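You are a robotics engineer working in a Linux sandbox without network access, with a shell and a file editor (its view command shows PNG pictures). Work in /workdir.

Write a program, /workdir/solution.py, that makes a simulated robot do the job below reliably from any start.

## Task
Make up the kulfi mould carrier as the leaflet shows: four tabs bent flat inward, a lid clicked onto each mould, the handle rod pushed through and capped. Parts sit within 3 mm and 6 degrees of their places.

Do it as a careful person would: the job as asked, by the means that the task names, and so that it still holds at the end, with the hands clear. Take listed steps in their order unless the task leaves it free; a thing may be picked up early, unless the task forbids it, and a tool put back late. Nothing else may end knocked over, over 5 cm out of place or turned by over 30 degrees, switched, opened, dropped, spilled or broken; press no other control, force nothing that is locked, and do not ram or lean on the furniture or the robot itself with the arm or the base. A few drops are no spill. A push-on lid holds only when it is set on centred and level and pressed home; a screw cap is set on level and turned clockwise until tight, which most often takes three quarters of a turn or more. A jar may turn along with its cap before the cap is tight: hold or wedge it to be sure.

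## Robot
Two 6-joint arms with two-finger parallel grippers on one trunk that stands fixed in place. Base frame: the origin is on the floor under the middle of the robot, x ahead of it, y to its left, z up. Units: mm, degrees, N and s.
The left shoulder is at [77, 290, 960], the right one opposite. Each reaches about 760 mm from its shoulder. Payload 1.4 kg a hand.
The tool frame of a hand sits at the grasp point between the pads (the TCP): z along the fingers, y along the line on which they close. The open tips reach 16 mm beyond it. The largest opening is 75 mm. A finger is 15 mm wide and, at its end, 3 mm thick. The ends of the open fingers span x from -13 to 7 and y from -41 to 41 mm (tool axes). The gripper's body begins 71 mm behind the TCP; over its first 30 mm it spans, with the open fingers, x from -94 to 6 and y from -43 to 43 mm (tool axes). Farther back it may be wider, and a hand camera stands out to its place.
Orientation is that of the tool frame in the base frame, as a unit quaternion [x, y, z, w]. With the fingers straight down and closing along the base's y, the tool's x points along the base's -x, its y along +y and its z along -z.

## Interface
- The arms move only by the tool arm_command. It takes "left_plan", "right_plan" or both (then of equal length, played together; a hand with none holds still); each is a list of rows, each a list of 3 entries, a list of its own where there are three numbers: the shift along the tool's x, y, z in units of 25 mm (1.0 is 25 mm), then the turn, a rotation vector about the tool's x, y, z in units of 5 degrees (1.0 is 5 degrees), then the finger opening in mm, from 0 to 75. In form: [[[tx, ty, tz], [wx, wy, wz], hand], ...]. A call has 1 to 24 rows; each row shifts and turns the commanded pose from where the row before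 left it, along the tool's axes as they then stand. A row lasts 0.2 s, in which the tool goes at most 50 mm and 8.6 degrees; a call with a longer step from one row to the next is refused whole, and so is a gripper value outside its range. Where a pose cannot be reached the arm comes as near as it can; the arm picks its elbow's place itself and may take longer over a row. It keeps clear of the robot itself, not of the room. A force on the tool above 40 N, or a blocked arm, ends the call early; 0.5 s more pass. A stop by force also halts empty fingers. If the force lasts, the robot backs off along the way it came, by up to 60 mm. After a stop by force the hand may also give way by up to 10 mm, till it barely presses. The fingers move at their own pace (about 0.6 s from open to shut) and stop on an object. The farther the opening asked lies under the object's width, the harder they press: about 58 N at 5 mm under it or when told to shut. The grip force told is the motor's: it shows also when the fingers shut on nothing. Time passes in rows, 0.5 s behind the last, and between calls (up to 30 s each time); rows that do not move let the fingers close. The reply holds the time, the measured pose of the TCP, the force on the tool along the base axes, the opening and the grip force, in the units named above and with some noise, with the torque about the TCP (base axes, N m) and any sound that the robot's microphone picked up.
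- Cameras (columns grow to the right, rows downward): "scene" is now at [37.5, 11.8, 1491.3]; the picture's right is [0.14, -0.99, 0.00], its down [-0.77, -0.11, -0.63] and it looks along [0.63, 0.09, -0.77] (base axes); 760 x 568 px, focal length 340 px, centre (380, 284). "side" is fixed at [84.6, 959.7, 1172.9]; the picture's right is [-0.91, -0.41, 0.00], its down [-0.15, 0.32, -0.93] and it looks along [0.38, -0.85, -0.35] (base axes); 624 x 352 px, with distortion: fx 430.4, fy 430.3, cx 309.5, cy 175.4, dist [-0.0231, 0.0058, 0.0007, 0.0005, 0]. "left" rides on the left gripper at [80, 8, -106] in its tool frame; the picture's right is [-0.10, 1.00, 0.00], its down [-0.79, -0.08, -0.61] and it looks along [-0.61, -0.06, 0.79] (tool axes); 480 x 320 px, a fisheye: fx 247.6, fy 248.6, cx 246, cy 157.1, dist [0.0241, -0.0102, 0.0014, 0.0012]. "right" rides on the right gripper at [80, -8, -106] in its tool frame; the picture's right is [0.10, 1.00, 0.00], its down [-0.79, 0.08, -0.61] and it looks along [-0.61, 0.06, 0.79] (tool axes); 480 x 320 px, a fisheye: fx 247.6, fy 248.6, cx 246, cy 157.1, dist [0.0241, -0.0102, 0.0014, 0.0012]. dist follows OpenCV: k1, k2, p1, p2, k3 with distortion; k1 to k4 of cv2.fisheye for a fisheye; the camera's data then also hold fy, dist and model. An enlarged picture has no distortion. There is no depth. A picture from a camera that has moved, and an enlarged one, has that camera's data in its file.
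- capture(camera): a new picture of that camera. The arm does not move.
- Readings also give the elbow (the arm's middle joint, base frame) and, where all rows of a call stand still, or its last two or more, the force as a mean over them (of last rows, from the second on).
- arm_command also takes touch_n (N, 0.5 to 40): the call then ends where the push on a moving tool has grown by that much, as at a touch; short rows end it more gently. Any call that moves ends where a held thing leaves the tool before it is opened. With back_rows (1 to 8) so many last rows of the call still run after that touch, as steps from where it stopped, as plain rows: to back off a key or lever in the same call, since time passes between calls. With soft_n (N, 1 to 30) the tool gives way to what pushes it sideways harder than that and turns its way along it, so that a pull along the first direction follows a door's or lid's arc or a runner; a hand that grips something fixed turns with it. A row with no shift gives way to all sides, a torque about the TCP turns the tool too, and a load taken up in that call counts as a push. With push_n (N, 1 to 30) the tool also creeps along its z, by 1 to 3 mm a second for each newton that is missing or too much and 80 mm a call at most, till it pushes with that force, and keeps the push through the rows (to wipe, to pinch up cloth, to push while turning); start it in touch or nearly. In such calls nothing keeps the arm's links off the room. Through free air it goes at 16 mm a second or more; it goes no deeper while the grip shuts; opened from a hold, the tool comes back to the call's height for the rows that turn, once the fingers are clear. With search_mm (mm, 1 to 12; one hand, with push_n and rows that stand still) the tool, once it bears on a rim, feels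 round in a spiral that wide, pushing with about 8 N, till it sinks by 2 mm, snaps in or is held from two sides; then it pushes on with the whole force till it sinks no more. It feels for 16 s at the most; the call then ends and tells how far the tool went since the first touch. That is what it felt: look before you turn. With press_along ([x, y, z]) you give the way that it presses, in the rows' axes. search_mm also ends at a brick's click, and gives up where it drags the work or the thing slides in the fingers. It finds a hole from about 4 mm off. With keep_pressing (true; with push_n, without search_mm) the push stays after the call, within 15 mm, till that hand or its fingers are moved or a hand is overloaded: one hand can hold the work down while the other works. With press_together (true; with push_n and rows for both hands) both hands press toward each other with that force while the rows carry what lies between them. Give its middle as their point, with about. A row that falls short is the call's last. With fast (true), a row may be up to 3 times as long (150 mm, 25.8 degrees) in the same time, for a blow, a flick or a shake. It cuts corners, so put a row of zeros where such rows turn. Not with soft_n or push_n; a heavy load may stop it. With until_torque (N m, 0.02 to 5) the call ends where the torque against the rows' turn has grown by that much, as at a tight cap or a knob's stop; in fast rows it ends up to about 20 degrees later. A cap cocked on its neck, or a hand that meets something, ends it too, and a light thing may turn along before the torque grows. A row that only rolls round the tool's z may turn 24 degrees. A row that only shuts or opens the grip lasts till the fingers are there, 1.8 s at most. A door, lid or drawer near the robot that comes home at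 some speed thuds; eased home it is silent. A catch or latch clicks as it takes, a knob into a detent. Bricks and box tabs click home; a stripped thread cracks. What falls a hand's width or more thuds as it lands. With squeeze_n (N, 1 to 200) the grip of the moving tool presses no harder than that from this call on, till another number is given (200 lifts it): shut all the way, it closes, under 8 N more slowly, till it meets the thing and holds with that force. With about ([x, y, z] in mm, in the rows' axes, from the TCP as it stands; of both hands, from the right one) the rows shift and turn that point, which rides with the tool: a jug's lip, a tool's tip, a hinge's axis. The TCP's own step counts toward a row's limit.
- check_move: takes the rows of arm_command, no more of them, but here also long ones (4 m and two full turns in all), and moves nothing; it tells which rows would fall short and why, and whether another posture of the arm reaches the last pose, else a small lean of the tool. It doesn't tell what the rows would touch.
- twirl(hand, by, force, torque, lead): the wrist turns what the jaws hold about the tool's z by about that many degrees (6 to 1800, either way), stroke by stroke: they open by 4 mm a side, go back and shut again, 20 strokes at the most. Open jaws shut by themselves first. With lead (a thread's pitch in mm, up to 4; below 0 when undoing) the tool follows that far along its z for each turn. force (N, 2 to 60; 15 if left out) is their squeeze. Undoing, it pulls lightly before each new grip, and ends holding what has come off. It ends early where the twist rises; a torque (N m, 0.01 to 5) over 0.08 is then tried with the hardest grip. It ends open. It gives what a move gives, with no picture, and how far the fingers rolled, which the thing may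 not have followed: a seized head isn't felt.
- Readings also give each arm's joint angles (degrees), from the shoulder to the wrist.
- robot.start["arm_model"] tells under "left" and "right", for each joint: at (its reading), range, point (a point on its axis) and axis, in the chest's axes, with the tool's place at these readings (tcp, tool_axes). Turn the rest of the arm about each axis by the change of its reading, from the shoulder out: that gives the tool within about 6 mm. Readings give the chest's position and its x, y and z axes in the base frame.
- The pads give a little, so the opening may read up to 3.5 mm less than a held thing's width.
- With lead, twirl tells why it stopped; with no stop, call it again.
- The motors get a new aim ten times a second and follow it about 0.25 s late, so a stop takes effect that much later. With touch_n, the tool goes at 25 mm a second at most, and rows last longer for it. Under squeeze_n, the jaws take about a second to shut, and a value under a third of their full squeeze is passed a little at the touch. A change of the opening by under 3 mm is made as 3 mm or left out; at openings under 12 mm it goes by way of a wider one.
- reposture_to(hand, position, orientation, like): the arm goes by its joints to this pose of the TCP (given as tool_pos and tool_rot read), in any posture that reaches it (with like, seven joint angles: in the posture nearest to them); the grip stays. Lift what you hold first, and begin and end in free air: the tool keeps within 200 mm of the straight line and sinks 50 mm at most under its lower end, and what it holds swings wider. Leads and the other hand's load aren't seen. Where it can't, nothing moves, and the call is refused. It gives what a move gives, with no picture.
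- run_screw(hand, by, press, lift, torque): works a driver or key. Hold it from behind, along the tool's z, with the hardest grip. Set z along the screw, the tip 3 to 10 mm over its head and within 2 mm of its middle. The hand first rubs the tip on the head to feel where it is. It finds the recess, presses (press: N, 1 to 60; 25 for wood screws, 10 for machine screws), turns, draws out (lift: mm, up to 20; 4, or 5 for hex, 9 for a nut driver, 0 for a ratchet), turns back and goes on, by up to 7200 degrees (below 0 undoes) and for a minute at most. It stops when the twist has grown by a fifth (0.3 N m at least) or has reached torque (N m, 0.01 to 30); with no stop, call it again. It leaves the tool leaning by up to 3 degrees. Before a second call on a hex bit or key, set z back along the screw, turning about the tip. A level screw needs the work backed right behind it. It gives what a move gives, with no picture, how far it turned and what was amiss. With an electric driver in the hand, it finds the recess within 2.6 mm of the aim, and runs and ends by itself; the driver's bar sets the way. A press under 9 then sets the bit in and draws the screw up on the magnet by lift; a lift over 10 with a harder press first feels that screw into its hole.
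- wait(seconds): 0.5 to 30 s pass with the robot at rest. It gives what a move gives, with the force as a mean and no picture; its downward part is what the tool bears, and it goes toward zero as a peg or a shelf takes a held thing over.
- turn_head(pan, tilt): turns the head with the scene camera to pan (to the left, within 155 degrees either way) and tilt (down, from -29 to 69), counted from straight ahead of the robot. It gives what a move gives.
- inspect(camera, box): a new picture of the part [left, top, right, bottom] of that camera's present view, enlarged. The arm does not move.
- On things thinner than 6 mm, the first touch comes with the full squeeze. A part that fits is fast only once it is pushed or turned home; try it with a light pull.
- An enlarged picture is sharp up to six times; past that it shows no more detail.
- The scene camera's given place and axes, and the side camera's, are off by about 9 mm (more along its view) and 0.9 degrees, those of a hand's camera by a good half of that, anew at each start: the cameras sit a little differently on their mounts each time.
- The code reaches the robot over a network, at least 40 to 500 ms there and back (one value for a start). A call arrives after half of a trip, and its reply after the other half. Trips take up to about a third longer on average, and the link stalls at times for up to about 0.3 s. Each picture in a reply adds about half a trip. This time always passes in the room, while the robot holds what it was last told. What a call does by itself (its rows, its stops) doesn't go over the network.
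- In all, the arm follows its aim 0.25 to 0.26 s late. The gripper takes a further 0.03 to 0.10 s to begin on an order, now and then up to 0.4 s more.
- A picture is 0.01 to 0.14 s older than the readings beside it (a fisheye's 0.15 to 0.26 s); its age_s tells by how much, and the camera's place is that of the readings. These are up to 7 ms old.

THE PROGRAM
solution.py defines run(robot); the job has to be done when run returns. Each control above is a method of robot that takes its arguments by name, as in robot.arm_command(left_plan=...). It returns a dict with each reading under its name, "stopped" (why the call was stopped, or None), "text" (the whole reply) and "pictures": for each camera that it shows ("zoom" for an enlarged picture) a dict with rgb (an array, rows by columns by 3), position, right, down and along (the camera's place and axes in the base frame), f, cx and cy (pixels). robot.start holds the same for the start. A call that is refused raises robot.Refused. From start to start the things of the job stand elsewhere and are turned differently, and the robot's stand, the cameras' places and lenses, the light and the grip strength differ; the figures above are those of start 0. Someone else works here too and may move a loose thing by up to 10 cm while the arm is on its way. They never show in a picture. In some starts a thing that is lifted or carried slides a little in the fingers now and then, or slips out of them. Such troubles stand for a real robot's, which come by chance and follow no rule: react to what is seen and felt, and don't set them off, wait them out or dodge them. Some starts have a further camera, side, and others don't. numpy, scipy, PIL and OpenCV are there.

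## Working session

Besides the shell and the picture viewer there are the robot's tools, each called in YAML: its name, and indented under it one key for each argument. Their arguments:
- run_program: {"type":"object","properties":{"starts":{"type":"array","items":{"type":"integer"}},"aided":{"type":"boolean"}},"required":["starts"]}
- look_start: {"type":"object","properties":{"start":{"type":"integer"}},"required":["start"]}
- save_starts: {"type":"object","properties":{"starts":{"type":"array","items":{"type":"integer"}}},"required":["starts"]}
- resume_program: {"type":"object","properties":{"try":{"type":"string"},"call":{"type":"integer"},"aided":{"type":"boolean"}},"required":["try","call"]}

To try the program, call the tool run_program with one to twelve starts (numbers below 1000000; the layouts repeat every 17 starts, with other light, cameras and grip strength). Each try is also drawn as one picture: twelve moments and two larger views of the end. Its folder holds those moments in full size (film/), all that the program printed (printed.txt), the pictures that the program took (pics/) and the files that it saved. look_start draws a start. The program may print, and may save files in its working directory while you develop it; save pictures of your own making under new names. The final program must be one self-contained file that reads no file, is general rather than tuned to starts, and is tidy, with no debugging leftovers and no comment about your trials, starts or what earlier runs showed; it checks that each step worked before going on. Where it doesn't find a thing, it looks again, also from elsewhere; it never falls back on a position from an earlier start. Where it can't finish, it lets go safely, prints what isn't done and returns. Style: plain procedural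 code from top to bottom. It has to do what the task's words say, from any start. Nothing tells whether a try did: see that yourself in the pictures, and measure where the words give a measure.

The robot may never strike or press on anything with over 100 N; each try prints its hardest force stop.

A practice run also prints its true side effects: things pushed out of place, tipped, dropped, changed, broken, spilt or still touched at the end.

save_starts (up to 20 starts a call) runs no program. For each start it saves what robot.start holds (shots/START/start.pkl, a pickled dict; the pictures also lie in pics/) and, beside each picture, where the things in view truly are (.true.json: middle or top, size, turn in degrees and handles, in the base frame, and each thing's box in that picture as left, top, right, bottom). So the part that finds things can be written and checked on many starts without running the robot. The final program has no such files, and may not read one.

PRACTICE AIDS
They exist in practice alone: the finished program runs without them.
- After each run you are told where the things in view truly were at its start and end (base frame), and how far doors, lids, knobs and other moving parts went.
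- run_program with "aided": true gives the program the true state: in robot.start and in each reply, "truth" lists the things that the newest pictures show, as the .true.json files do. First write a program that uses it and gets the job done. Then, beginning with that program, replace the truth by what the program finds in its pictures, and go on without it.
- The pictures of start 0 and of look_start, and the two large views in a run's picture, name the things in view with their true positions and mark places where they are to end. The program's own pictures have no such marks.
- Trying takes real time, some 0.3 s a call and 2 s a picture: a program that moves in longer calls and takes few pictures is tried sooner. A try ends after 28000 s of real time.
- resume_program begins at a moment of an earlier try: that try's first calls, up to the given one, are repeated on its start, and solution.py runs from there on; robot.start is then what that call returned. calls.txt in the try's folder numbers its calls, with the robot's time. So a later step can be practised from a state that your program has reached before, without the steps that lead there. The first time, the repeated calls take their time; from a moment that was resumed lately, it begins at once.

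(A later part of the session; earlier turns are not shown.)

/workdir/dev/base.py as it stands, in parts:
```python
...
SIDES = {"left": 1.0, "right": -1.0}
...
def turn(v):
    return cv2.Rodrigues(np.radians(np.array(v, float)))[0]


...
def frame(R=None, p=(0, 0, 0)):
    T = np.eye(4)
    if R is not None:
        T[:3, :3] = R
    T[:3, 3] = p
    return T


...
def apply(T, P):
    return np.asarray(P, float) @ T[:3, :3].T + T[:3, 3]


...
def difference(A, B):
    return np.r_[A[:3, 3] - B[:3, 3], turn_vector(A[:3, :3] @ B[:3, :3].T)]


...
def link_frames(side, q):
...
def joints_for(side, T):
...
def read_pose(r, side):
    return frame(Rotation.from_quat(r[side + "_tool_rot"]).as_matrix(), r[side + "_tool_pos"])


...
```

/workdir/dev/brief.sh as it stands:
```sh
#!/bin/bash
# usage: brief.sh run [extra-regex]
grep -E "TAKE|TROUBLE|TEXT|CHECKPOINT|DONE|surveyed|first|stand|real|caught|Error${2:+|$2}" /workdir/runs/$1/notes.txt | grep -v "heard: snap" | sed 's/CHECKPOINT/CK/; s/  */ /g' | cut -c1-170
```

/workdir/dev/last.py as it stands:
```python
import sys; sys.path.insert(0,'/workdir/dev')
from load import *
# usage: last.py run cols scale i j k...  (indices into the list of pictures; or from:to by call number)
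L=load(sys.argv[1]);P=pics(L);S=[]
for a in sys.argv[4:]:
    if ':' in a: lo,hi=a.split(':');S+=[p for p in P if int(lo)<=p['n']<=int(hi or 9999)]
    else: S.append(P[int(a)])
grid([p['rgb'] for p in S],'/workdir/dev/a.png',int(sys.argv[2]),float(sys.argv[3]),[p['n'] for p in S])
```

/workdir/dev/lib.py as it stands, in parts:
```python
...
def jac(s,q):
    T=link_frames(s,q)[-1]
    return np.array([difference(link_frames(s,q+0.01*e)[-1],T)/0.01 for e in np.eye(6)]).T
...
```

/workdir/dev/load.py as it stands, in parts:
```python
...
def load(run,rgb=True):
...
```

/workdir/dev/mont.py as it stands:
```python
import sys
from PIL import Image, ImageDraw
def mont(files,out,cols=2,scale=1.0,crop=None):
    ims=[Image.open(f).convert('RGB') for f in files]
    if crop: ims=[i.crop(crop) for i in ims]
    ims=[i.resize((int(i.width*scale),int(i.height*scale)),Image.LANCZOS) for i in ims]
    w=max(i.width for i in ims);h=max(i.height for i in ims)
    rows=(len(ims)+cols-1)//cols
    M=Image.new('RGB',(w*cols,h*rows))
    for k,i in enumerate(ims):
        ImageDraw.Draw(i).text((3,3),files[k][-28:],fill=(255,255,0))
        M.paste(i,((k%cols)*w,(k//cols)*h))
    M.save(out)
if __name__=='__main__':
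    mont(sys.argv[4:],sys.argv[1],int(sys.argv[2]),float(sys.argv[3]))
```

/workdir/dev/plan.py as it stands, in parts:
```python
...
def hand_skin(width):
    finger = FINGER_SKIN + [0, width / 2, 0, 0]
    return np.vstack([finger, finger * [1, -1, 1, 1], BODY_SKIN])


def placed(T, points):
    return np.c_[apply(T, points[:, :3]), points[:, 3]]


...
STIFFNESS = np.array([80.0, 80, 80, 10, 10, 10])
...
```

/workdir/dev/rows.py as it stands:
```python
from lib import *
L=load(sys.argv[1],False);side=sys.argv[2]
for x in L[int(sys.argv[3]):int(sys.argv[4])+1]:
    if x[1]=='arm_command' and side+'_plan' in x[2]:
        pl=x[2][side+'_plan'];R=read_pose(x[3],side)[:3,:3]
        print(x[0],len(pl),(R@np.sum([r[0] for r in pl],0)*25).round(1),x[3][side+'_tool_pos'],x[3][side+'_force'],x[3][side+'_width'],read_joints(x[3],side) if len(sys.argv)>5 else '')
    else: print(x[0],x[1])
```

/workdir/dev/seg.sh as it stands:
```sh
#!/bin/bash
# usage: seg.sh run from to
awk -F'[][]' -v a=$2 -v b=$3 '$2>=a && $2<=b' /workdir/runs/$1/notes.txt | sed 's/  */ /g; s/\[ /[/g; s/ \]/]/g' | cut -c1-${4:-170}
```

```bash
cd /workdir/dev; ./seg.sh 028_start20 468 500 140; python rows.py 028_start20 right 484 524 q | grep -v "^[0-9]* [a-z]"
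```

```text
[471] load lid 0.96 [0.9 -0.14 1.04 0.26 0.12 -0.]
[471] look r 0.68/269 [-0.16 0.78 -0.6 -0.07 0.08 0.09] | plate 0.86/170 [-0.58 -1.45 0.06 0.01 -0.01 -0.77]
[477] bear in [-3.12 -2.5 -8.83]
[479] felt round [-1.83 -3.85 -8.82]
[481] load lid 0.64 [0.85 0.03 0.1 -0.12 1.79 0.01]
[481] look r 0.80/279 [-0.36 0.03 -0.4 0.02 0.11 0.13] | plate 0.87/173 [-1.62 1.71 0.04 -0.02 -0.01 0.14]
[488] bear in [-3.98 -2.08 -7.55]
[490] felt round [0.97 0.47 -0.44]
[491] TEXT right hand out of reach, approached as far as the arm can: row 7 (row 7: the arm would meet the robot's body; short by 13.0 mm an
[491] TEXT heard: snap
[491] lid pressed True [-4.02 -1.79 -6.13 -1.19 0.97 0.68]
[495] TEXT right hand out of reach, approached as far as the arm can: row 24 (row 24: joint 4 at its end (1 is at the shoulder); short by 9.
[496] TEXT right hand out of reach, approached as far as the arm can: row 2 (row 2: joint 4 at its end (1 is at the shoulder); short by 26.0
[497] head | plate 0.33/188 [7.22 -10.6 -0.02 -0.01 -0. 0.1]
[499] head | plate 0.90/205 [-0.24 -0.08 -0.09 -0.01 0. -0.02]
[499] seat lid True 1.00/54 [-1.5 -0.17 -0.01]
[499] seat lid True 0.98/54 [-1.29 -0.16 0.]
[499] seat lid True 1.00/54 [-0.43 0.1 -0.01]
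[499] seat lid True 1.00/54 [-1.52 0.51 0.]
[499] seat lid True 0.98/54 [-0.94 0.28 -0.01]
[499] seat lid True 0.98/54 [-0.49 -0.04 -0.]
[500] CHECKPOINT presslids 920.80_198.0_336.3
[500] rod 6.5 [-0. -0. -1.] [-0.14 0. -0.99]
[500] TAKE left rod [442. 570. 780.] tilt 0 merit 6.5 [395. 238. 896.]
484 2 [-0.5 -0.4 -2.4] [354.3, 86.4, 882.1] [0.2, -0.3, 0.7] 43.3 [ 57.6  23.2 111.3  -0.8 110.8  24.8]
485 2 [-0.9 -0.7 -2.2] [353.2, 84.7, 879.3] [0.4, -1.4, -0.4] 43.3 [ 57.7  23.2 111.9  -1.2 110.7  24.3]
486 3 [ 0.   0.8 -5. ] [352.5, 85.4, 873.7] [0.3, -1.4, 0.5] 43.3 [ 57.8  24.1 111.5  -1.  110.8  24.5]
487 3 [ 1.2 -0.2 -3.5] [354.3, 87.5, 873.4] [0.9, 0.4, 1.8] 43.3 [ 57.8  24.4 111.7  -2.4 111.   24.5]
488 7 [ -7.3  -9.9 -22.9] [356.8, 87.6, 871.6] [-0.5, -1.4, 4.8] 43.3 [ 57.8  25.  111.5  -2.8 111.8  24.5]
489 20 [ 2.8  3.6 12. ] [352.8, 83.0, 865.6] [-2.2, -1.9, 1.0] 43.3 [ 57.7  25.  111.9  -1.7 111.1  24.7]
490 4 [ -2.8  -3.6 -12. ] [352.6, 84.8, 864.5] [0.4, 0.3, 3.5] 43.3 [ 57.8  25.2 112.3  -2.8 111.2  24.6]
491 22 [-2.8 -3.4 10.6] [350.1, 82.1, 857.9] [-0.1, -0.4, 16.3] 43.3 [ 57.7  25.6 112.6  -2.4 110.5  24.4]
492 2 [1.1 5.  4.4] [350.2, 82.9, 858.1] [-0.7, -1.0, 15.7] 43.3 [ 57.7  25.8 112.2  -1.9 110.3  24.2]
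493 2 [0. 0. 0.] [335.7, 63.0, 830.4] [-0.9, -0.5, 11.4] 52.3 [ 57.9  27.3 113.5   1.7 110.3  23.8]
494 6 [ 9.9 12.5 42.1] [308.7, 27.2, 821.2] [-0.5, -1.9, 0.4] 52.3 [ 57.7  27.7 109.2  20.2 108.2  23.5]
495 24 [-298.6 -405.6  296.9] [352.7, -466.1, 1072.5] [-1.5, 0.7, -2.6] 52.3 [-17.8  17.4  65.3  87.8 118.   14. ]
496 8 [-103.1  -87.3   61.5] [336.5, -482.2, 1081.6] [5.6, -1.2, 4.1] 52.3 [-21.4  15.3  65.9  87.7 117.9  13.8]
501 2 [0. 0. 0.] [336.3, -482.6, 1081.4] [2.2, -0.1, -0.5] 52.3 [-21.5  15.3  65.9  87.8 117.9  13.8]
514 24 [-318.5  530.1 -119. ] [390.7, -6.1, 822.9] [4.5, 3.7, 0.4] 52.3 [ 44.2  27.8 111.4   7.8  96.4  -1.5]
515 12 [-280.6  139.6   14.9] [239.5, 110.6, 807.3] [0.7, 0.6, -0.2] 52.3 [ 66.   27.7 120.7  -9.7  90.6   6.3]
521 23 [ 85.   85.1 122.3] [330.4, 230.3, 896.4] [-3.0, -7.2, 1.3] 52.3 [ 65.1  38.1 104.  -34.2  99.7   8.2]
522 24 [-127.2 -345.7  315.4] [462.3, -281.8, 1029.2] [-4.9, -0.9, -2.8] 52.3 [ 14.3  16.6  79.4  60.  119.1  -1.6]
523 13 [-191.2 -206.7  153.8] [401.3, -441.5, 1116.2] [6.6, 1.4, 3.6] 52.3 [ -7.7  20.6  53.9  87.4 127.2  10.4]
```

```bash
cd /workdir/dev; cat > t45.py <<'E'
from lib import *
np.set_printoptions(precision=1,suppress=True,linewidth=170)
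def est(r,s):
    P=read_pose(r,s);q=joints_for(s,P);J=jac(s,q)
    wr=np.r_[np.array(r[s+'_force'])/1000/np.radians(1),np.array(r[s+'_ft_torque'])]
    return q-np.degrees(J.T@wr/STIFFNESS)
for run in sys.argv[1:]:
    L=load(run,False);aim={s:read_pose(L[0][3],s) for s in SIDES};E=[]
    for n,name,args,r in L[1:]:
        if name!='arm_command': continue
        for s in SIDES:
            seq=[]
            for row in args.get(s+'_plan',[]):
                aim[s]=aim[s]@frame(turn(np.array(row[1])*5),np.array(row[0])*25);seq.append(aim[s])
            if not seq: continue
            if r['stopped']: aim[s]=read_pose(r,s)
            d=difference(link_frames(s,est(r,s))[-1],aim[s])
            E.append((np.linalg.norm(d[:3]),np.linalg.norm(d[3:]),n,len(seq)))
            if "robot's body" in r['text']:
                import re
                k=int(re.search(r'\(row (\d+)',r['text']).group(1))-1
                for T in seq[k-1:k+1]:
                    q=joints_for(s,T);print(run,n,'q',q,'tcp',T[:3,3],'cam',apply(T,(87,0,-117)),'wrist',link_frames(s,q)[4][:3,3],'minx',placed(T,hand_skin(45))[:,0].min())
                print('   est-aim',d)
    E=np.array(E);print(run,np.percentile(E[:,0],[50,80,90,95,99]),np.percentile(E[:,1],[50,90,99]),[(int(e[2]),int(e[3]),round(e[0])) for e in E if e[0]>14][:14])
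E
python t45.py 028_start20 027_start23 028_start28 028_start29; grep -h TEXT ../runs/028_*/notes.txt | grep -v "heard: snap$" | sed 's/^\[[0-9]*\] //; s/[0-9][0-9.]*/N/g' | sort | uniq -c
```

```text
028_start20 491 q [ 58.   31.2 116.7  10.7 108.1  24.8] tcp [294.2  10.9 774.6] cam [175.7 -44.9 838.6] wrist [253.1   9.6 941.6] minx 145.82260993690724
028_start20 491 q [ 58.   31.8 117.2  12.3 107.7  24.7] tcp [286.8   1.  767.2] cam [170.5 -52.6 836.8] wrist [250.9   6.  935.3] minx 140.77993893070905
   est-aim [-48.4 -64.4 -72.8 -15.9  12.8   2.3]
028_start20 515 q [ 49.5  15.8 117.  -18.4  97.4   7.2] tcp [404.9  79.5 952.7] cam [294.3 -10.2 921.5] wrist [ 306.5  -11.1 1060.9] minx 252.78337197109323
028_start20 515 q [ 52.5  16.2 117.6 -20.8  97.6   7.3] tcp [387.   98.9 953.4] cam [281.3   4.6 918.7] wrist [ 291.5    1.5 1058.3] minx 238.1653856551094
   est-aim [ -75.9  -50.9 -150.8  -26.7   16.5   10.3]
028_start20 [ 10.4  26.4  62.   92.8 306. ] [ 2.3 13.3 90.7] [(2, 10, 23), (8, 12, 42), (11, 13, 38), (13, 18, 25), (16, 16, 35), (19, 13, 44), (26, 2, 15), (41, 10, 25), (43, 24, 78), (44, 10, 81), (46, 4, 45), (48, 2, 25), (50, 17, 20), (59, 19, 74)]
027_start23 508 q [ 58.2  36.5 110.   16.9 106.9  24.4] tcp [292.7  17.2 761.3] cam [179.3 -36.1 835.9] wrist [261.9  25.9 930.3] minx 149.67890642785963
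027_start23 508 q [ 58.2  36.9 110.4  17.9 106.6  24.4] tcp [287.7  10.4 756.7] cam [176.  -41.1 834.8] wrist [260.3  23.4 926. ] minx 146.449006807732
   est-aim [ 0.5 -7.6 -6.3 -1.9  0.3 -0.3]
027_start23 [11.8 28.  42.6 67.  91.9] [ 2.6  9.8 21.5] [(8, 12, 62), (11, 13, 35), (13, 18, 33), (16, 16, 26), (21, 15, 63), (23, 24, 25), (24, 3, 23), (27, 24, 30), (28, 7, 120), (30, 4, 15), (31, 5, 67), (32, 2, 21), (39, 2, 35), (40, 4, 14)]
028_start28 [ 9.9 26.  45.1 65.3 94.8] [ 2.1 10.5 20.4] [(1, 15, 27), (2, 10, 28), (8, 12, 35), (11, 13, 46), (13, 18, 20), (16, 16, 40), (19, 13, 70), (21, 15, 63), (27, 19, 16), (29, 4, 17), (33, 7, 16), (41, 12, 24), (50, 18, 55), (59, 22, 23)]
028_start29 [ 9.8 23.1 36.6 49.4 81.9] [ 2.2  8.1 18.1] [(1, 16, 18), (2, 10, 44), (8, 12, 29), (11, 13, 19), (13, 18, 27), (16, 16, 21), (19, 13, 35), (21, 15, 45), (24, 3, 29), (27, 24, 28), (32, 5, 19), (37, 6, 37), (39, 5, 22), (42, 2, 21)]
      1 TEXT heard: thud, thud, thud, thud
      7 TEXT right hand out of reach, approached as far as the arm can: row N (row N: joint N at its end (N is at the shoulder); short by N mm and N degrees)
      4 TEXT right hand out of reach, approached as far as the arm can: row N (row N: the arm would meet the robot's body; short by N mm and N degrees)
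      4 TEXT stopped in row N (left hand): the force on the tool passed its limit at N N (the readings are from after the stop); the commanded pose is now the measured one
      2 TEXT stopped in row N (right hand): the arm was blocked; the commanded pose is now the measured one
      1 TEXT the left forearm leant on something, up to N N
```

```bash
cd /workdir/dev; for s in 24 22 27 31 47; do echo == $s; ./brief.sh 028_start$s "DRAG|dragged" | grep -E "TROUBLE|TEXT|DRAG|dragged|surveyed \{'" | head -7 | cut -c1-190; done
```

```text
== 24
[331] TROUBLE the lid is not where it was ['wrapped', 'press_lids', 'press_lid', 'take', 'take', 'hover_over']
[526] TROUBLE a pose is out of the left arm's reach ['press_cap', 'back_rod', 'travel']
[550] TROUBLE a pose is out of the left arm's reach ['press_cap', 'back_rod', 'travel']
[572] TROUBLE a pose is out of the left arm's reach ['press_cap', 'back_rod', 'travel']
[595] TROUBLE a pose is out of the left arm's reach ['press_cap', 'back_rod', 'travel']
[618] TROUBLE a pose is out of the left arm's reach ['press_cap', 'back_rod', 'travel']
[642] TROUBLE a pose is out of the left arm's reach ['press_cap', 'back_rod', 'travel']
== 22
[524] TEXT right hand out of reach, approached as far as the arm can: row 9 (row 9: the arm would meet the robot's body; short by 6.0 mm and 1.0 degrees)
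[524] TEXT stopped in row 10 (right hand): the arm was blocked; the commanded pose is now the measured one
[637] TROUBLE a pose is out of the left arm's reach ['press_cap', 'back_rod', 'travel']
[657] TROUBLE the rod is not where it was ['wrapped', 'push_rod', 'take', 'take', 'hover_over']
[668] TROUBLE the rod is not where it was ['wrapped', 'push_rod', 'take', 'take', 'hover_over']
[678] TROUBLE the rod is not where it was ['wrapped', 'push_rod', 'take', 'take', 'hover_over']
[688] TROUBLE the rod is not where it was ['wrapped', 'push_rod', 'take', 'take', 'hover_over']
== 27
[532] TROUBLE the lid is not where it was ['wrapped', 'press_lids', 'next_carry', 'clear_away', 'take', 'take', 'hover_over']
[543] TROUBLE the lid is not where it was ['wrapped', 'press_lids', 'next_carry', 'clear_away', 'take', 'take', 'hover_over']
[554] TROUBLE the lid is not where it was ['wrapped', 'press_lids', 'next_carry', 'clear_away', 'take', 'take', 'hover_over']
[565] TROUBLE the lid is not where it was ['wrapped', 'press_lids', 'next_carry', 'clear_away', 'take', 'take', 'hover_over']
[576] TROUBLE the lid is not where it was ['wrapped', 'press_lids', 'next_carry', 'clear_away', 'take', 'take', 'hover_over']
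[587] TROUBLE the lid is not where it was ['wrapped', 'press_lids', 'next_carry', 'clear_away', 'take', 'take', 'hover_over']
[598] TROUBLE the lid is not where it was ['wrapped', 'press_lids', 'next_carry', 'clear_away', 'take', 'take', 'hover_over']
== 31
[370] TROUBLE the fingers missed the lid ['wrapped', 'press_lids', 'press_lid', 'take', 'take']
[600] TROUBLE the cap does not click onto the rod ['press_cap']
[617] surveyed {'mould': 1, 'lid': 1}
[631] TROUBLE a mould is missing ['wrapped', 'set_moulds', 'next_carry']
[636] surveyed {'mould': 1, 'lid': 1}
[648] TROUBLE a mould is missing ['wrapped', 'set_moulds', 'next_carry']
[653] surveyed {'mould': 1, 'lid': 1}
== 47
[461] DRAG left 7.8 [714.23 79.6 760. ] [-69.57 -7.78 0. ] [ 0.7 -0.24 -0.67] [-0.22 0.82 -0.53]
[470] dragged [70.35 3.25 12.14]
[474] TROUBLE the lid is not where it was ['wrapped', 'press_lids', 'press_lid', 'take', 'take', 'hover_over']
[482] DRAG left 7.3 [717.19 79.85 760. ] [-69.55 -7.9 0. ] [ 0.65 -0.35 -0.67] [-0.08 0.85 -0.53]
[490] dragged [72.16 3.57 12.19]
[494] TROUBLE the lid is not where it was ['wrapped', 'press_lids', 'press_lid', 'take', 'take', 'hover_over']
[502] DRAG left 7.3 [717.22 79.99 760. ] [-69.55 -7.91 0. ] [ 0.65 -0.35 -0.67] [-0.08 0.85 -0.53]
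```

```bash
cd /workdir/dev; ./seg.sh 028_start27 526 534 150; ./seg.sh 028_start47 461 475 150; python rows.py 028_start47 left 462 471; cat ov.py; python ov.py 028_start27 1 2 532; cp a.png b.png; python ov.py 028_start47 1 2 465; python mont.py a.png 2 0.75 b.png a.png
```

```text
[527] TAKE right lid [691. -146. 760.] tilt 45 merit -12.8 [436. -180. 760.]
[532] look r 0.97/80 [-0.04 0.91 -1.39 -0.05 0.1 0.02] | lid 0.33/39 [-2.75 -1.06 -0. -0. 0. 0.]
[532] TROUBLE the lid is not where it was ['wrapped', 'press_lids', 'next_carry', 'clear_away', 'take', 'take', 'hover_over']
[461] DRAG left 7.8 [714.23 79.6 760.] [-69.57 -7.78 0.] [0.7 -0.24 -0.67] [-0.22 0.82 -0.53]
[467] look l 0.98/154 [0.02 0.58 -0.82 0.08 0.11 0.06] | lid 0.84/43 [3.6 -0.25 0. -0. -0. -0.]
[470] dragged [70.35 3.25 12.14]
[471] TAKE left lid [647. 76. 760.] tilt 36 merit 5.0 [358. 37. 840.]
[474] look l 0.99/127 [-0.06 -0.08 -0.58 0.04 0.04 0.04] | lid 0.00/54 [0. 0. 0. 0. 0. 0.]
[474] TROUBLE the lid is not where it was ['wrapped', 'press_lids', 'press_lid', 'take', 'take', 'hover_over']
462 arm_command
463 arm_command
464 2 [0. 0. 0.] [195.8, 537.8, 1010.0] [-0.4, 0.0, 0.1] 0.0 
465 24 [ 135.9 -602.3  -71.5] [661.2, 244.6, 955.6] [-10.2, 1.6, -3.3] 0.0 
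466 11 [   5.4 -163.3 -128.5] [695.5, 83.4, 836.3] [10.0, -3.7, 0.1] 0.0 
467 capture
468 6 [  2.1   0.6 -40.1] [697.2, 82.9, 794.3] [-2.7, 1.9, 0.5] 0.0 
469 24 [-77.8  -1.9 -56.1] [646.5, 79.0, 774.5] [5.5, -1.7, 1.8] 0.0 
470 5 [-18.3  -2.   -0.6] [627.3, 77.6, 774.3] [4.3, -0.4, 2.2] 0.0 
471 11 [28.2 -2.  74.4] [627.5, 80.9, 810.7] [-6.4, 2.6, 0.4] 0.0 
from lib import *
# usage: ov.py run cols up n n n ...  overlays of hand looks
run=sys.argv[1];L=load(run);P={p['n']:p for p in pics(L)};ims=[];up=float(sys.argv[3]);want=[int(a) for a in sys.argv[4:]]
for n,arm,things,focus in looks(run):
    if n not in want: continue
    v=make_view(P[n]);cam=arm['fix']@modelled_camera(arm,arm['errors'])
    T=[t for t in things if t['kind'] not in('leaflet','beam','stand','cradle') and 'seat' not in t]+([carried_thing(arm)] if arm['load'] else [])
    ims.append(draw(v,cam,T,things+[hand_body(arm)],up)[:int(230*up)])
grid(ims,'a.png',int(sys.argv[2]))Traceback (most recent call last):
  File "/workdir/dev/ov.py", line 9, in <module>
    grid(ims,'a.png',int(sys.argv[2]))
    ~~~~^^^^^^^^^^^^^^^^^^^^^^^^^^^^^^
  File "/workdir/dev/load.py", line 35, in grid
    h=max(i.shape[0] for i in ims);w=max(i.shape[1] for i in ims)
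ValueError: max() iterable argument is empty
```

View /workdir/dev/a.png

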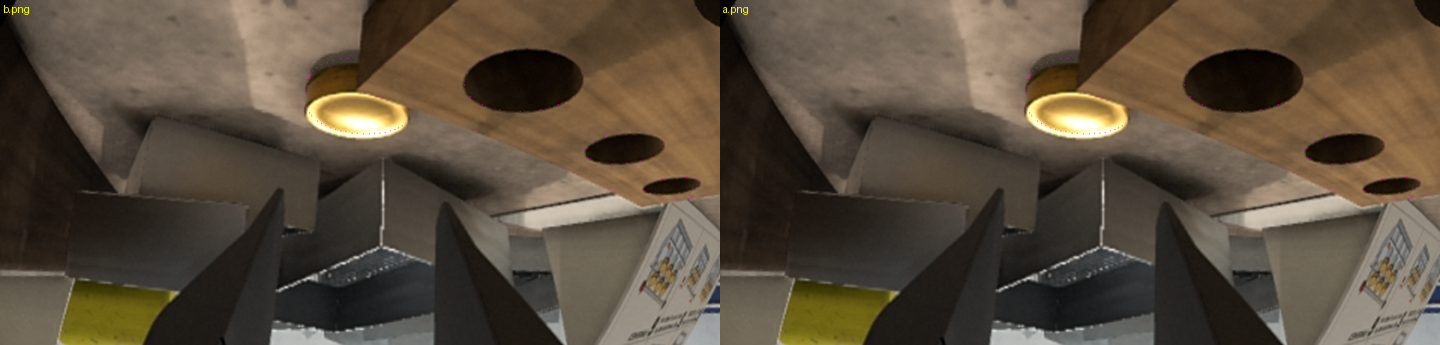

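```bash
cd /workdir/dev; ./seg.sh 028_start31 575 618 130 | grep -v " end \|on plate"; python last.py 028_start31 4 0.62 585:618
```

```text
[585] look l 0.92/13 [0.34 0.45 0.39 0.08 -0.04 -0.01] | plate 0.67/55 [-0.39 -0.34 0.01 0.01 -0. -0.21]
[587] backed [-0.93 -3.83 -1.89 -1.19 0.28 -0.19]
[595] bear in [1.08 -2.25 -1.44]
[596] cap pressed 12 False [-0.28 -2.5 -1.19] [-1.65 -6.18 -1.39 -1.57 0.35 -0.59]
[597] cap pressed 18 False [1.41 -4.67 -0.36] [-1.17 -7.66 -1.06 -1.57 0.11 -0.85]
[598] cap pressed 24 False [2.1 -4.63 -0.24] [-2.85 -10.41 -1.98 -1.77 0.36 -1.17]
[599] cap pressed 30 False [1.99 -5.33 -0.16] [-2.24 -11.57 -1.1 -2.07 0.41 -1.41]
[600] TROUBLE the cap does not click onto the rod ['press_cap']
[607] load cap 1.00 [-0.46 -0.2 -0.68 0.07 -0.38 0.]
[607] look r 0.89/85 [0.43 -0.13 -0.04 0.02 -0.02 -0.05]
[609] set down [-0.31 -0.36 -2.05 -0.14 0.21 0.01]
[617] head | plate 0.89/161 [-0.39 3. 0.1 0.01 -0.03 0.08]
[617] seat rod False 0.31/120 [0.04 -1.57 1.45]
[617] seat lid True 1.00/54 [1.23 1.95 -0.01]
[617] seat lid True 1.00/54 [1.52 0.73 -0.01]
[617] seat lid True 0.98/54 [1.69 0.41 -0.01]
[617] seat lid True 0.98/54 [0.8 1.58 -0.]
[617] seat lid False 0.09/54 [0.28 -3.97 -0.01]
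[617] seat lid True 1.00/51 [0.75 1.67 -0.01]
[617] seat mould False 0.23/40 [-1.69 -0.23 0.]
[617] surveyed {'mould': 1, 'lid': 1}
```

View /workdir/dev/a.png

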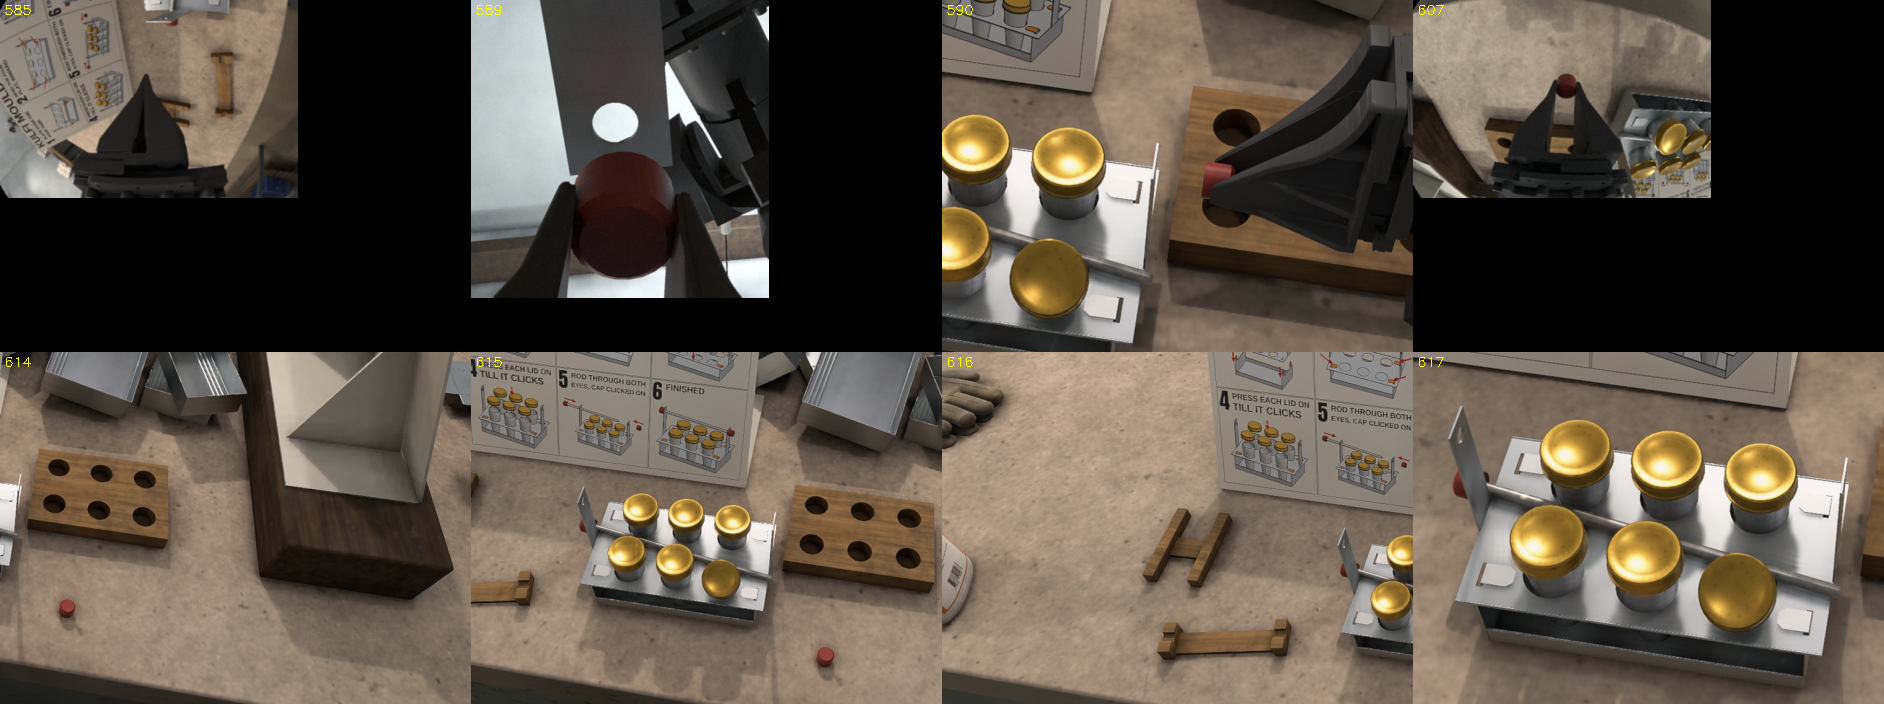

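```bash
cd /workdir/dev; ./seg.sh 028_start31 490 562 130 | grep -v "seat \|CHECK" | awk '!/ end /||(c++%2)' | head -70; python last.py 028_start31 6 0.42 505:560
```

```text
[497] load rod 0.82 [0.93 0.54 0.01 -0.11 8.83 -0.]
[497] look l 1.00/84 [1.05 -1.73 -1.92 -0.37 0.09 -0.01]
[500] head | plate 0.79/90 [1.37 -0.18 -0.07 0.03 0.01 0.27]
[503] on plate 0.90/31 [-1.78 0.12 1.56]
[503] on plate 0.88/74 [0.59 0.51 -1.2]
[503] end [-17.09 6.3 -6.4] [0.44 0.46]
[506] on plate 0.87/31 [-1.63 0.29 1.52]
[506] on plate 0.89/76 [0.58 0.49 -1.15]
[506] end [2.86 7.48 -3.9] [0.36 0.66]
[509] on plate 0.90/31 [-1.55 0.35 1.63]
[509] on plate 0.86/74 [0.58 0.5 -1.17]
[509] end [3.73 3.15 -4.24] [0.35 0.83]
[511] before eye [-0.4 -3.95 0.03] [0.8 1.1 -2.]
[513] head | plate 0.75/85 [-0.29 0.13 -0.06 0.02 0.01 -0.11]
[515] on plate 0.92/26 [-1.3 0.13 1.51]
[515] on plate 0.87/69 [0.46 0.26 -0.65]
[515] end [1. -0.04 -1.38] [0.31 0.8]
[515] eye [-1.45 11.21 0.67] [1.3 2.1 -2.7]
[517] along [1.86 -0.39 -2.3] [-0.2 -0.9 -2.3]
[518] along [-0.39 0.65 0.73] [0. 1.7 -1.1]
[519] along [-0.41 -1.43 -1.99] [0.8 1.6 -0.3]
[522] head | plate 0.89/186 [-1.18 0.02 -0.02 -0.03 -0.03 -0.18]
[526] on plate 0.90/29 [-1.86 -1.74 1.36]
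[526] on plate 0.92/101 [0.39 -0.06 -0.36]
[526] end [0.81 -2.96 -4.18] [0.19 0.5]
[531] on plate 0.93/29 [-1.83 -1.75 1.45]
[531] on plate 0.91/102 [0.58 -0.04 -0.56]
[531] end [0.94 -6.84 -3.93] [0.22 0.79]
[534] on plate 0.93/29 [-2.1 -1.93 1.48]
[534] on plate 0.92/101 [0.39 -0.06 -0.34]
[534] end [-3.85 0.44 6.24] [0.14 0.79]
[537] before eye [-1.17 -4.7 0.72] [-0.1 0.4 -0.5]
[539] head | plate 0.91/154 [0.49 -0.59 -0.09 -0.03 -0.02 -0.1]
[541] on plate 0.88/24 [-2.52 -1.89 1.49]
[541] on plate 0.89/92 [0.24 -0. -0.36]
[541] end [-1.48 -1.88 3.5] [0.25 0.7]
[541] eye [0.73 11.53 -3.49] [0.3 2. 2.3]
[545] TAKE left cap [357. 646. 760.] tilt 0 merit 8.5 [355. -40. 760.]
[549] look l 1.00/56 [-0.04 -0.51 0.31 -0.07 -0.08 -0.03] | cap 0.88/40 [-0.4 1.08 0. -0. 0. 0.]
[561] load cap 1.00 [0.22 -0.14 0.22 0.06 -0.42 0.]
[561] look l 0.89/152 [-0.53 -0.13 -0.66 0.03 0.11 -0.05]
```

View /workdir/dev/a.png

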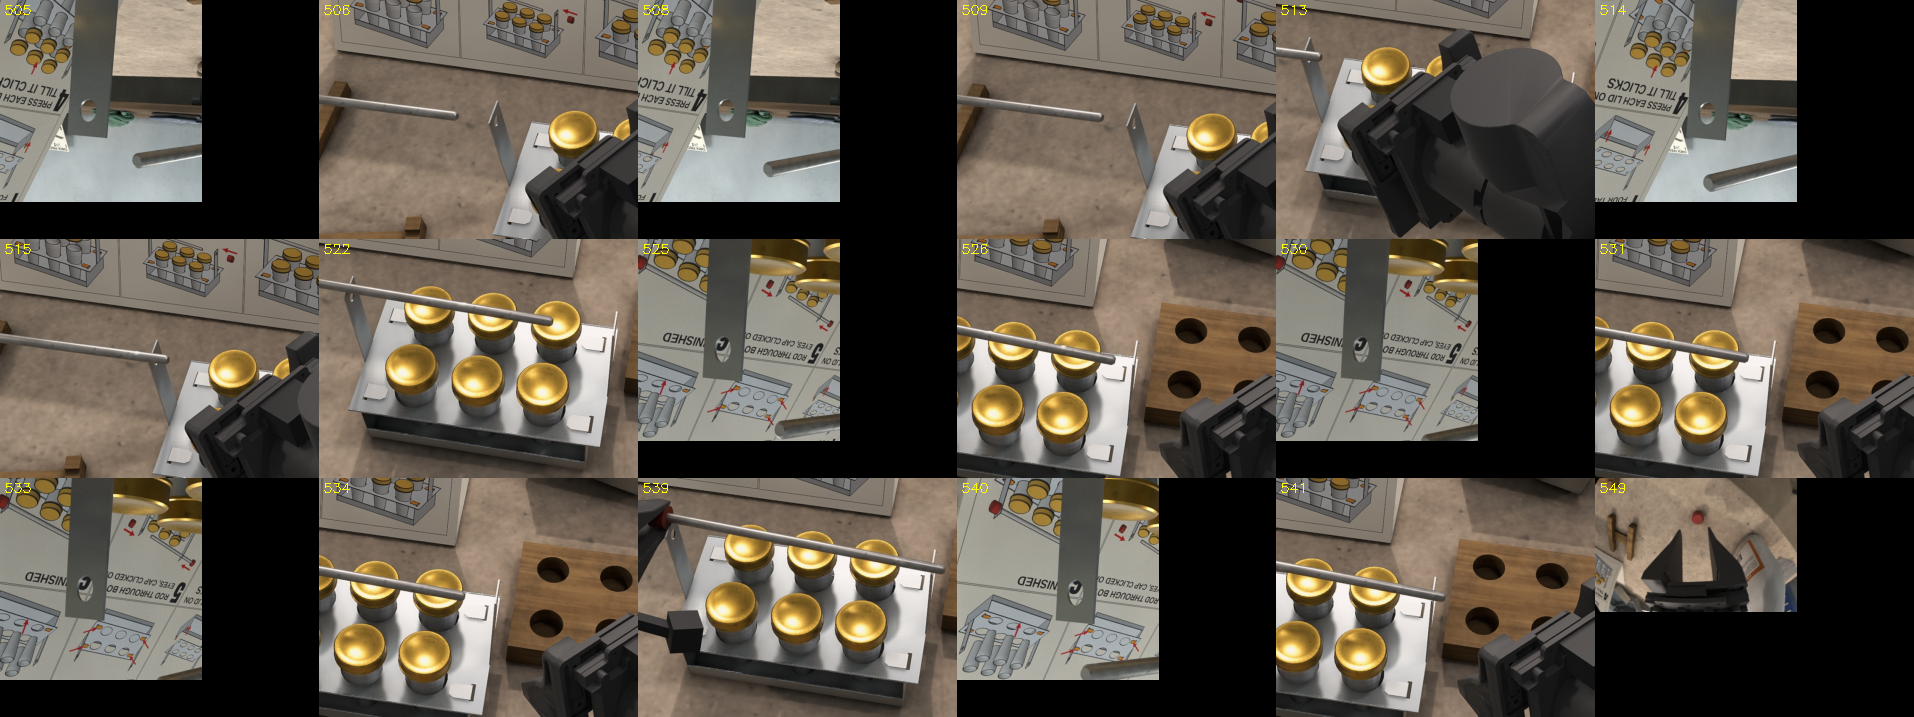

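```bash
cd /workdir/dev; for s in 028_start{24,28,29,22,25,26,32,50,31} 027_start{21,23,33}; do echo -n "$s: "; grep -m1 "load rod" ../runs/$s/notes.txt | sed 's/  */ /g' | tr '\n' ' '; echo; grep -E " end |\] eye" ../runs/$s/notes.txt | awk '/ eye /{printf " EYE |";next}{if(c++%2){sub(/.*end /,"");gsub(/  */," ");printf " %s",$0}}' | python -c "
import sys,re
s=sys.stdin.read()
s=re.sub(r'\[ ?(-?[\d.]+) +(-?[\d.]+) +(-?[\d.]+) *\]',lambda m:'%.0f'%(sum(float(x)**2 for x in m.groups())**.5),s)
print('   ',s[:230])"; done; python ov.py 028_start31 1 2 497; cp a.png b.png; n=$(grep -m1 "load rod" ../runs/028_start28/notes.txt | sed 's/\].*//; s/\[//'); python ov.py 028_start28 1 2 $n;  python mont.py a.png 2 0.8 b.png a.png
```

```text
028_start24: [455] load rod 0.89 [ 0.06 0.07 0.37 0.17 0.81 -0.01] 
     8 [0.48 0.76] 8 [0.61 0.8 ] 8 [0.49 0.8 ] 1 [0.44 0.75] EYE | 2 [0.62 0.73] 0 [0.42 0.66] EYE |
028_start28: [505] load rod 0.88 [-0.35 -0.45 -0.8 0.23 0.02 0. ] 
     0 [0.8] EYE | 1 [0.8] 2 [0.77] EYE | 1 [0.74] 1 [0.53] EYE | 2 [0.48]
028_start29: [520] load rod 0.89 [-1.42 0.11 -0.08 -0.23 0.07 0.02] 
     5 [0.56 0.79] 1 [0.56 0.79] 3 [0.47 0.73] EYE | 1 [0.43 0.7 ] 1 [0.34 0.61] EYE | 4 [0.44 0.41]
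028_start22: [543] load rod 0.89 [-1.31 0.06 2.97 0.2 -0.38 0.01] 
     14 [0.24 0.78] 8 [0.49 0.74] 2 [0.58 0.69] 2 [0.49 0.65] EYE | 4 [0.48 0.71] 2 [0.38 0.75] 5 [0.38 0.68] EYE | 2 [0.43 0.73] EYE | 2 [0.48 0.73] EYE |
028_start25: [517] load rod 0.83 [-1.23 0.6 -0.77 -0.47 -0.01 -0. ] 
     4 [0.61 0.77] 1 [0.65 0.76] 2 [0.5 0.71] EYE | 1 [0.43 0.72] 2 [0.45 0.45] EYE | 2 [0. 0.47]
028_start26: [570] load rod 0.88 [-0.37 0.55 0. -0.16 1.89 0.03] 
     21 [0.63 0.74] 5 [0.6 0.81] 2 [0.67 0.79] 2 [0.4 0.77] EYE | 2 [0.45 0.7 ] 2 [0.52 0.45] EYE | 3 [0.3 0.52]
028_start32: [518] load rod 0.79 [-2.54 0.56 -1.63 -0.24 -0.28 -0.01] 
     5 [0.6 0.78] 1 [0.59 0.81] 1 [0.5 0.71] EYE | 1 [0.52 0.72] 1 [0.57 0.56] EYE | 3 [0.31 0.51]
028_start50: [495] load rod 0.86 [-0.17 0.35 -1.35 -0.39 -0. 0. ] 
     2 [0.57 0.77] 1 [0.5 0.72] EYE | 2 [0.5 0.72] 1 [0.39 0.61] EYE | 3 [0.51 0.45]
028_start31: [497] load rod 0.82 [ 0.93 0.54 0.01 -0.11 8.83 -0. ] 
     19 [0.44 0.46] 9 [0.36 0.66] 6 [0.35 0.83] 2 [0.31 0.8 ] EYE | 5 [0.19 0.5 ] 8 [0.22 0.79] 7 [0.14 0.79] 4 [0.25 0.7 ] EYE | 2 [0.51 0.39]
027_start21: [548] load rod 0.85 [ 1.37 -0.02 -1.59 -0.21 -0. -0. ] 
     1 [0.81] 1 [0.74] EYE | 1 [0.7] 0 [0.65] EYE | 1 [0.47]
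027_start23: [528] load rod 0.87 [ 0.2 -0.06 -0.95 0.12 0.87 -0.01] 
     4 [0.66 0.83] 2 [0.44 0.76] EYE | 3 [0.49 0.79] 0 [0.55 0.71] EYE | 2 [0.56]
027_start33: [490] load rod 0.85 [-0.61 0.48 0.7 -0.23 0.57 0.02] 
     2 [0.6 0.81] 1 [0.48 0.75] EYE | 2 [0.49 0.7 ] 1 [0.52 0.66] EYE | 2 [0.52 0.5 ]
```

View /workdir/dev/a.png

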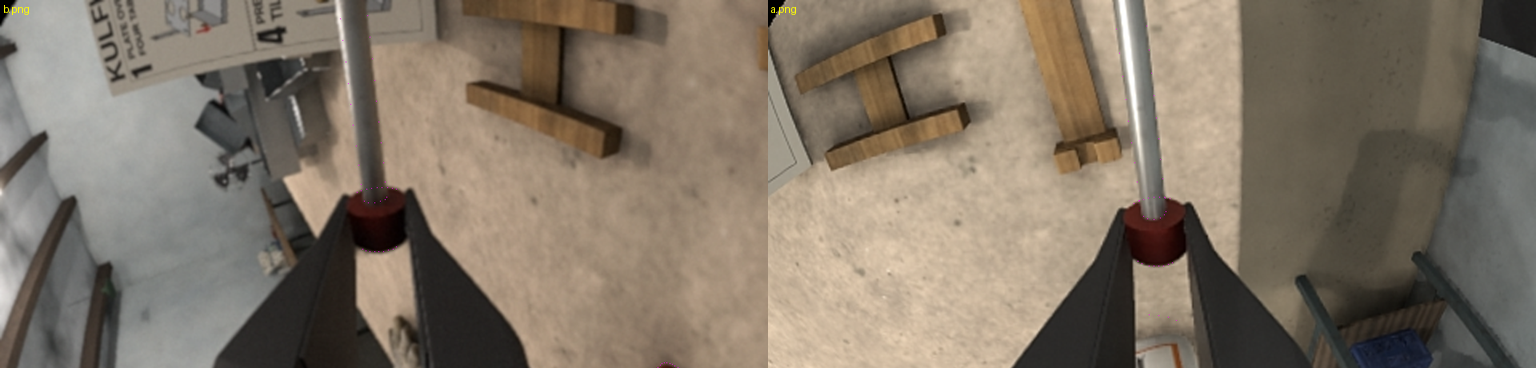

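```bash
cd /workdir/dev; ./seg.sh 028_start22 570 652 130 | grep -v "seat lid\|CHECK\|on plate" | awk '!/ end /||(c++%2)' | head -50; python last.py 028_start22 6 0.42 574:650
```

```text
[573] end [0.96 -1.15 -0.38] [0.38 0.75]
[575] before eye [-0.56 -5.2 0.76] [-2.2 -0.7 -1.4]
[577] head | plate 0.91/168 [5.09 -4.33 -0.06 -0.02 0. -2.25]
[579] end [2.05 3.99 0.82] [0.38 0.68]
[579] eye [-3.78 0.62 0.54] [-1.7 2.7 -2.3]
[581] head | plate 0.90/195 [0.03 0.46 -0.07 -0.01 -0.01 -0.05]
[585] end [-1.03 -0.99 -0.82] [0.43 0.73]
[588] before eye [0.69 -3.81 0.12] [1.6 -0.6 -0.4]
[590] head | plate 0.91/181 [1.7 -6.65 -0.01 -0.01 -0.01 -0.36]
[590] eye [-1.26 2.46 0.8] [0.7 2.3 -0.9]
[592] head | plate 0.92/195 [0.02 0.03 0. -0.01 -0. -0.03]
[595] end [-2.02 -0.06 -0.45] [0.48 0.73]
[597] before eye [-0.53 -4.64 0.62] [-2.2 0.9 -2.]
[599] head | plate 0.91/178 [0.64 -4.49 -0.02 -0. -0. -0.1]
[599] eye [0.02 2.75 0.89] [0.9 2.2 -0.8]
[603] TAKE left cap [597. 313. 760.] tilt 20 merit 7.2 [368. -60. 760.]
[607] look l 1.00/28 [-0.04 -0. 0.05 0.01 0. -0.01] | cap 1.00/40 [0.39 0.69 -0. 0. -0. -0.]
[618] load cap 1.00 [-0.03 -0.01 0.47 0. -0.67 0.]
[618] look l 0.87/180 [-0.12 -0.28 -0.03 -0.01 -0.01 -0.05]
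[621] set down [0.6 -0.24 -0.51 -0.09 -0.13 -0.1]
[624] cap 2.1 [0. 0. -1.] [0.03 1. -0.] [19.13 37.45 131.96 -80.48 21.74 1.02]
[624] TAKE right cap [369. -60. 760.] tilt 0 merit 2.1 [404. 12. 895.]
[629] look r 0.87/63 [0.18 0.07 -0.02 0.01 -0.02 -0.01] | cap 1.00/37 [-2.9 2.82 0. -0. -0. 0.]
[637] TROUBLE a pose is out of the left arm's reach ['press_cap', 'back_rod', 'travel']
[642] load cap 1.00 [0.51 -0.01 -0.56 0.03 -0.59 0.]
[642] look r 0.84/68 [0.16 0.02 -0. 0. -0.01 -0.02]
[644] set down [0.87 -0.1 -0.71 0.02 -0.06 -0.12]
```

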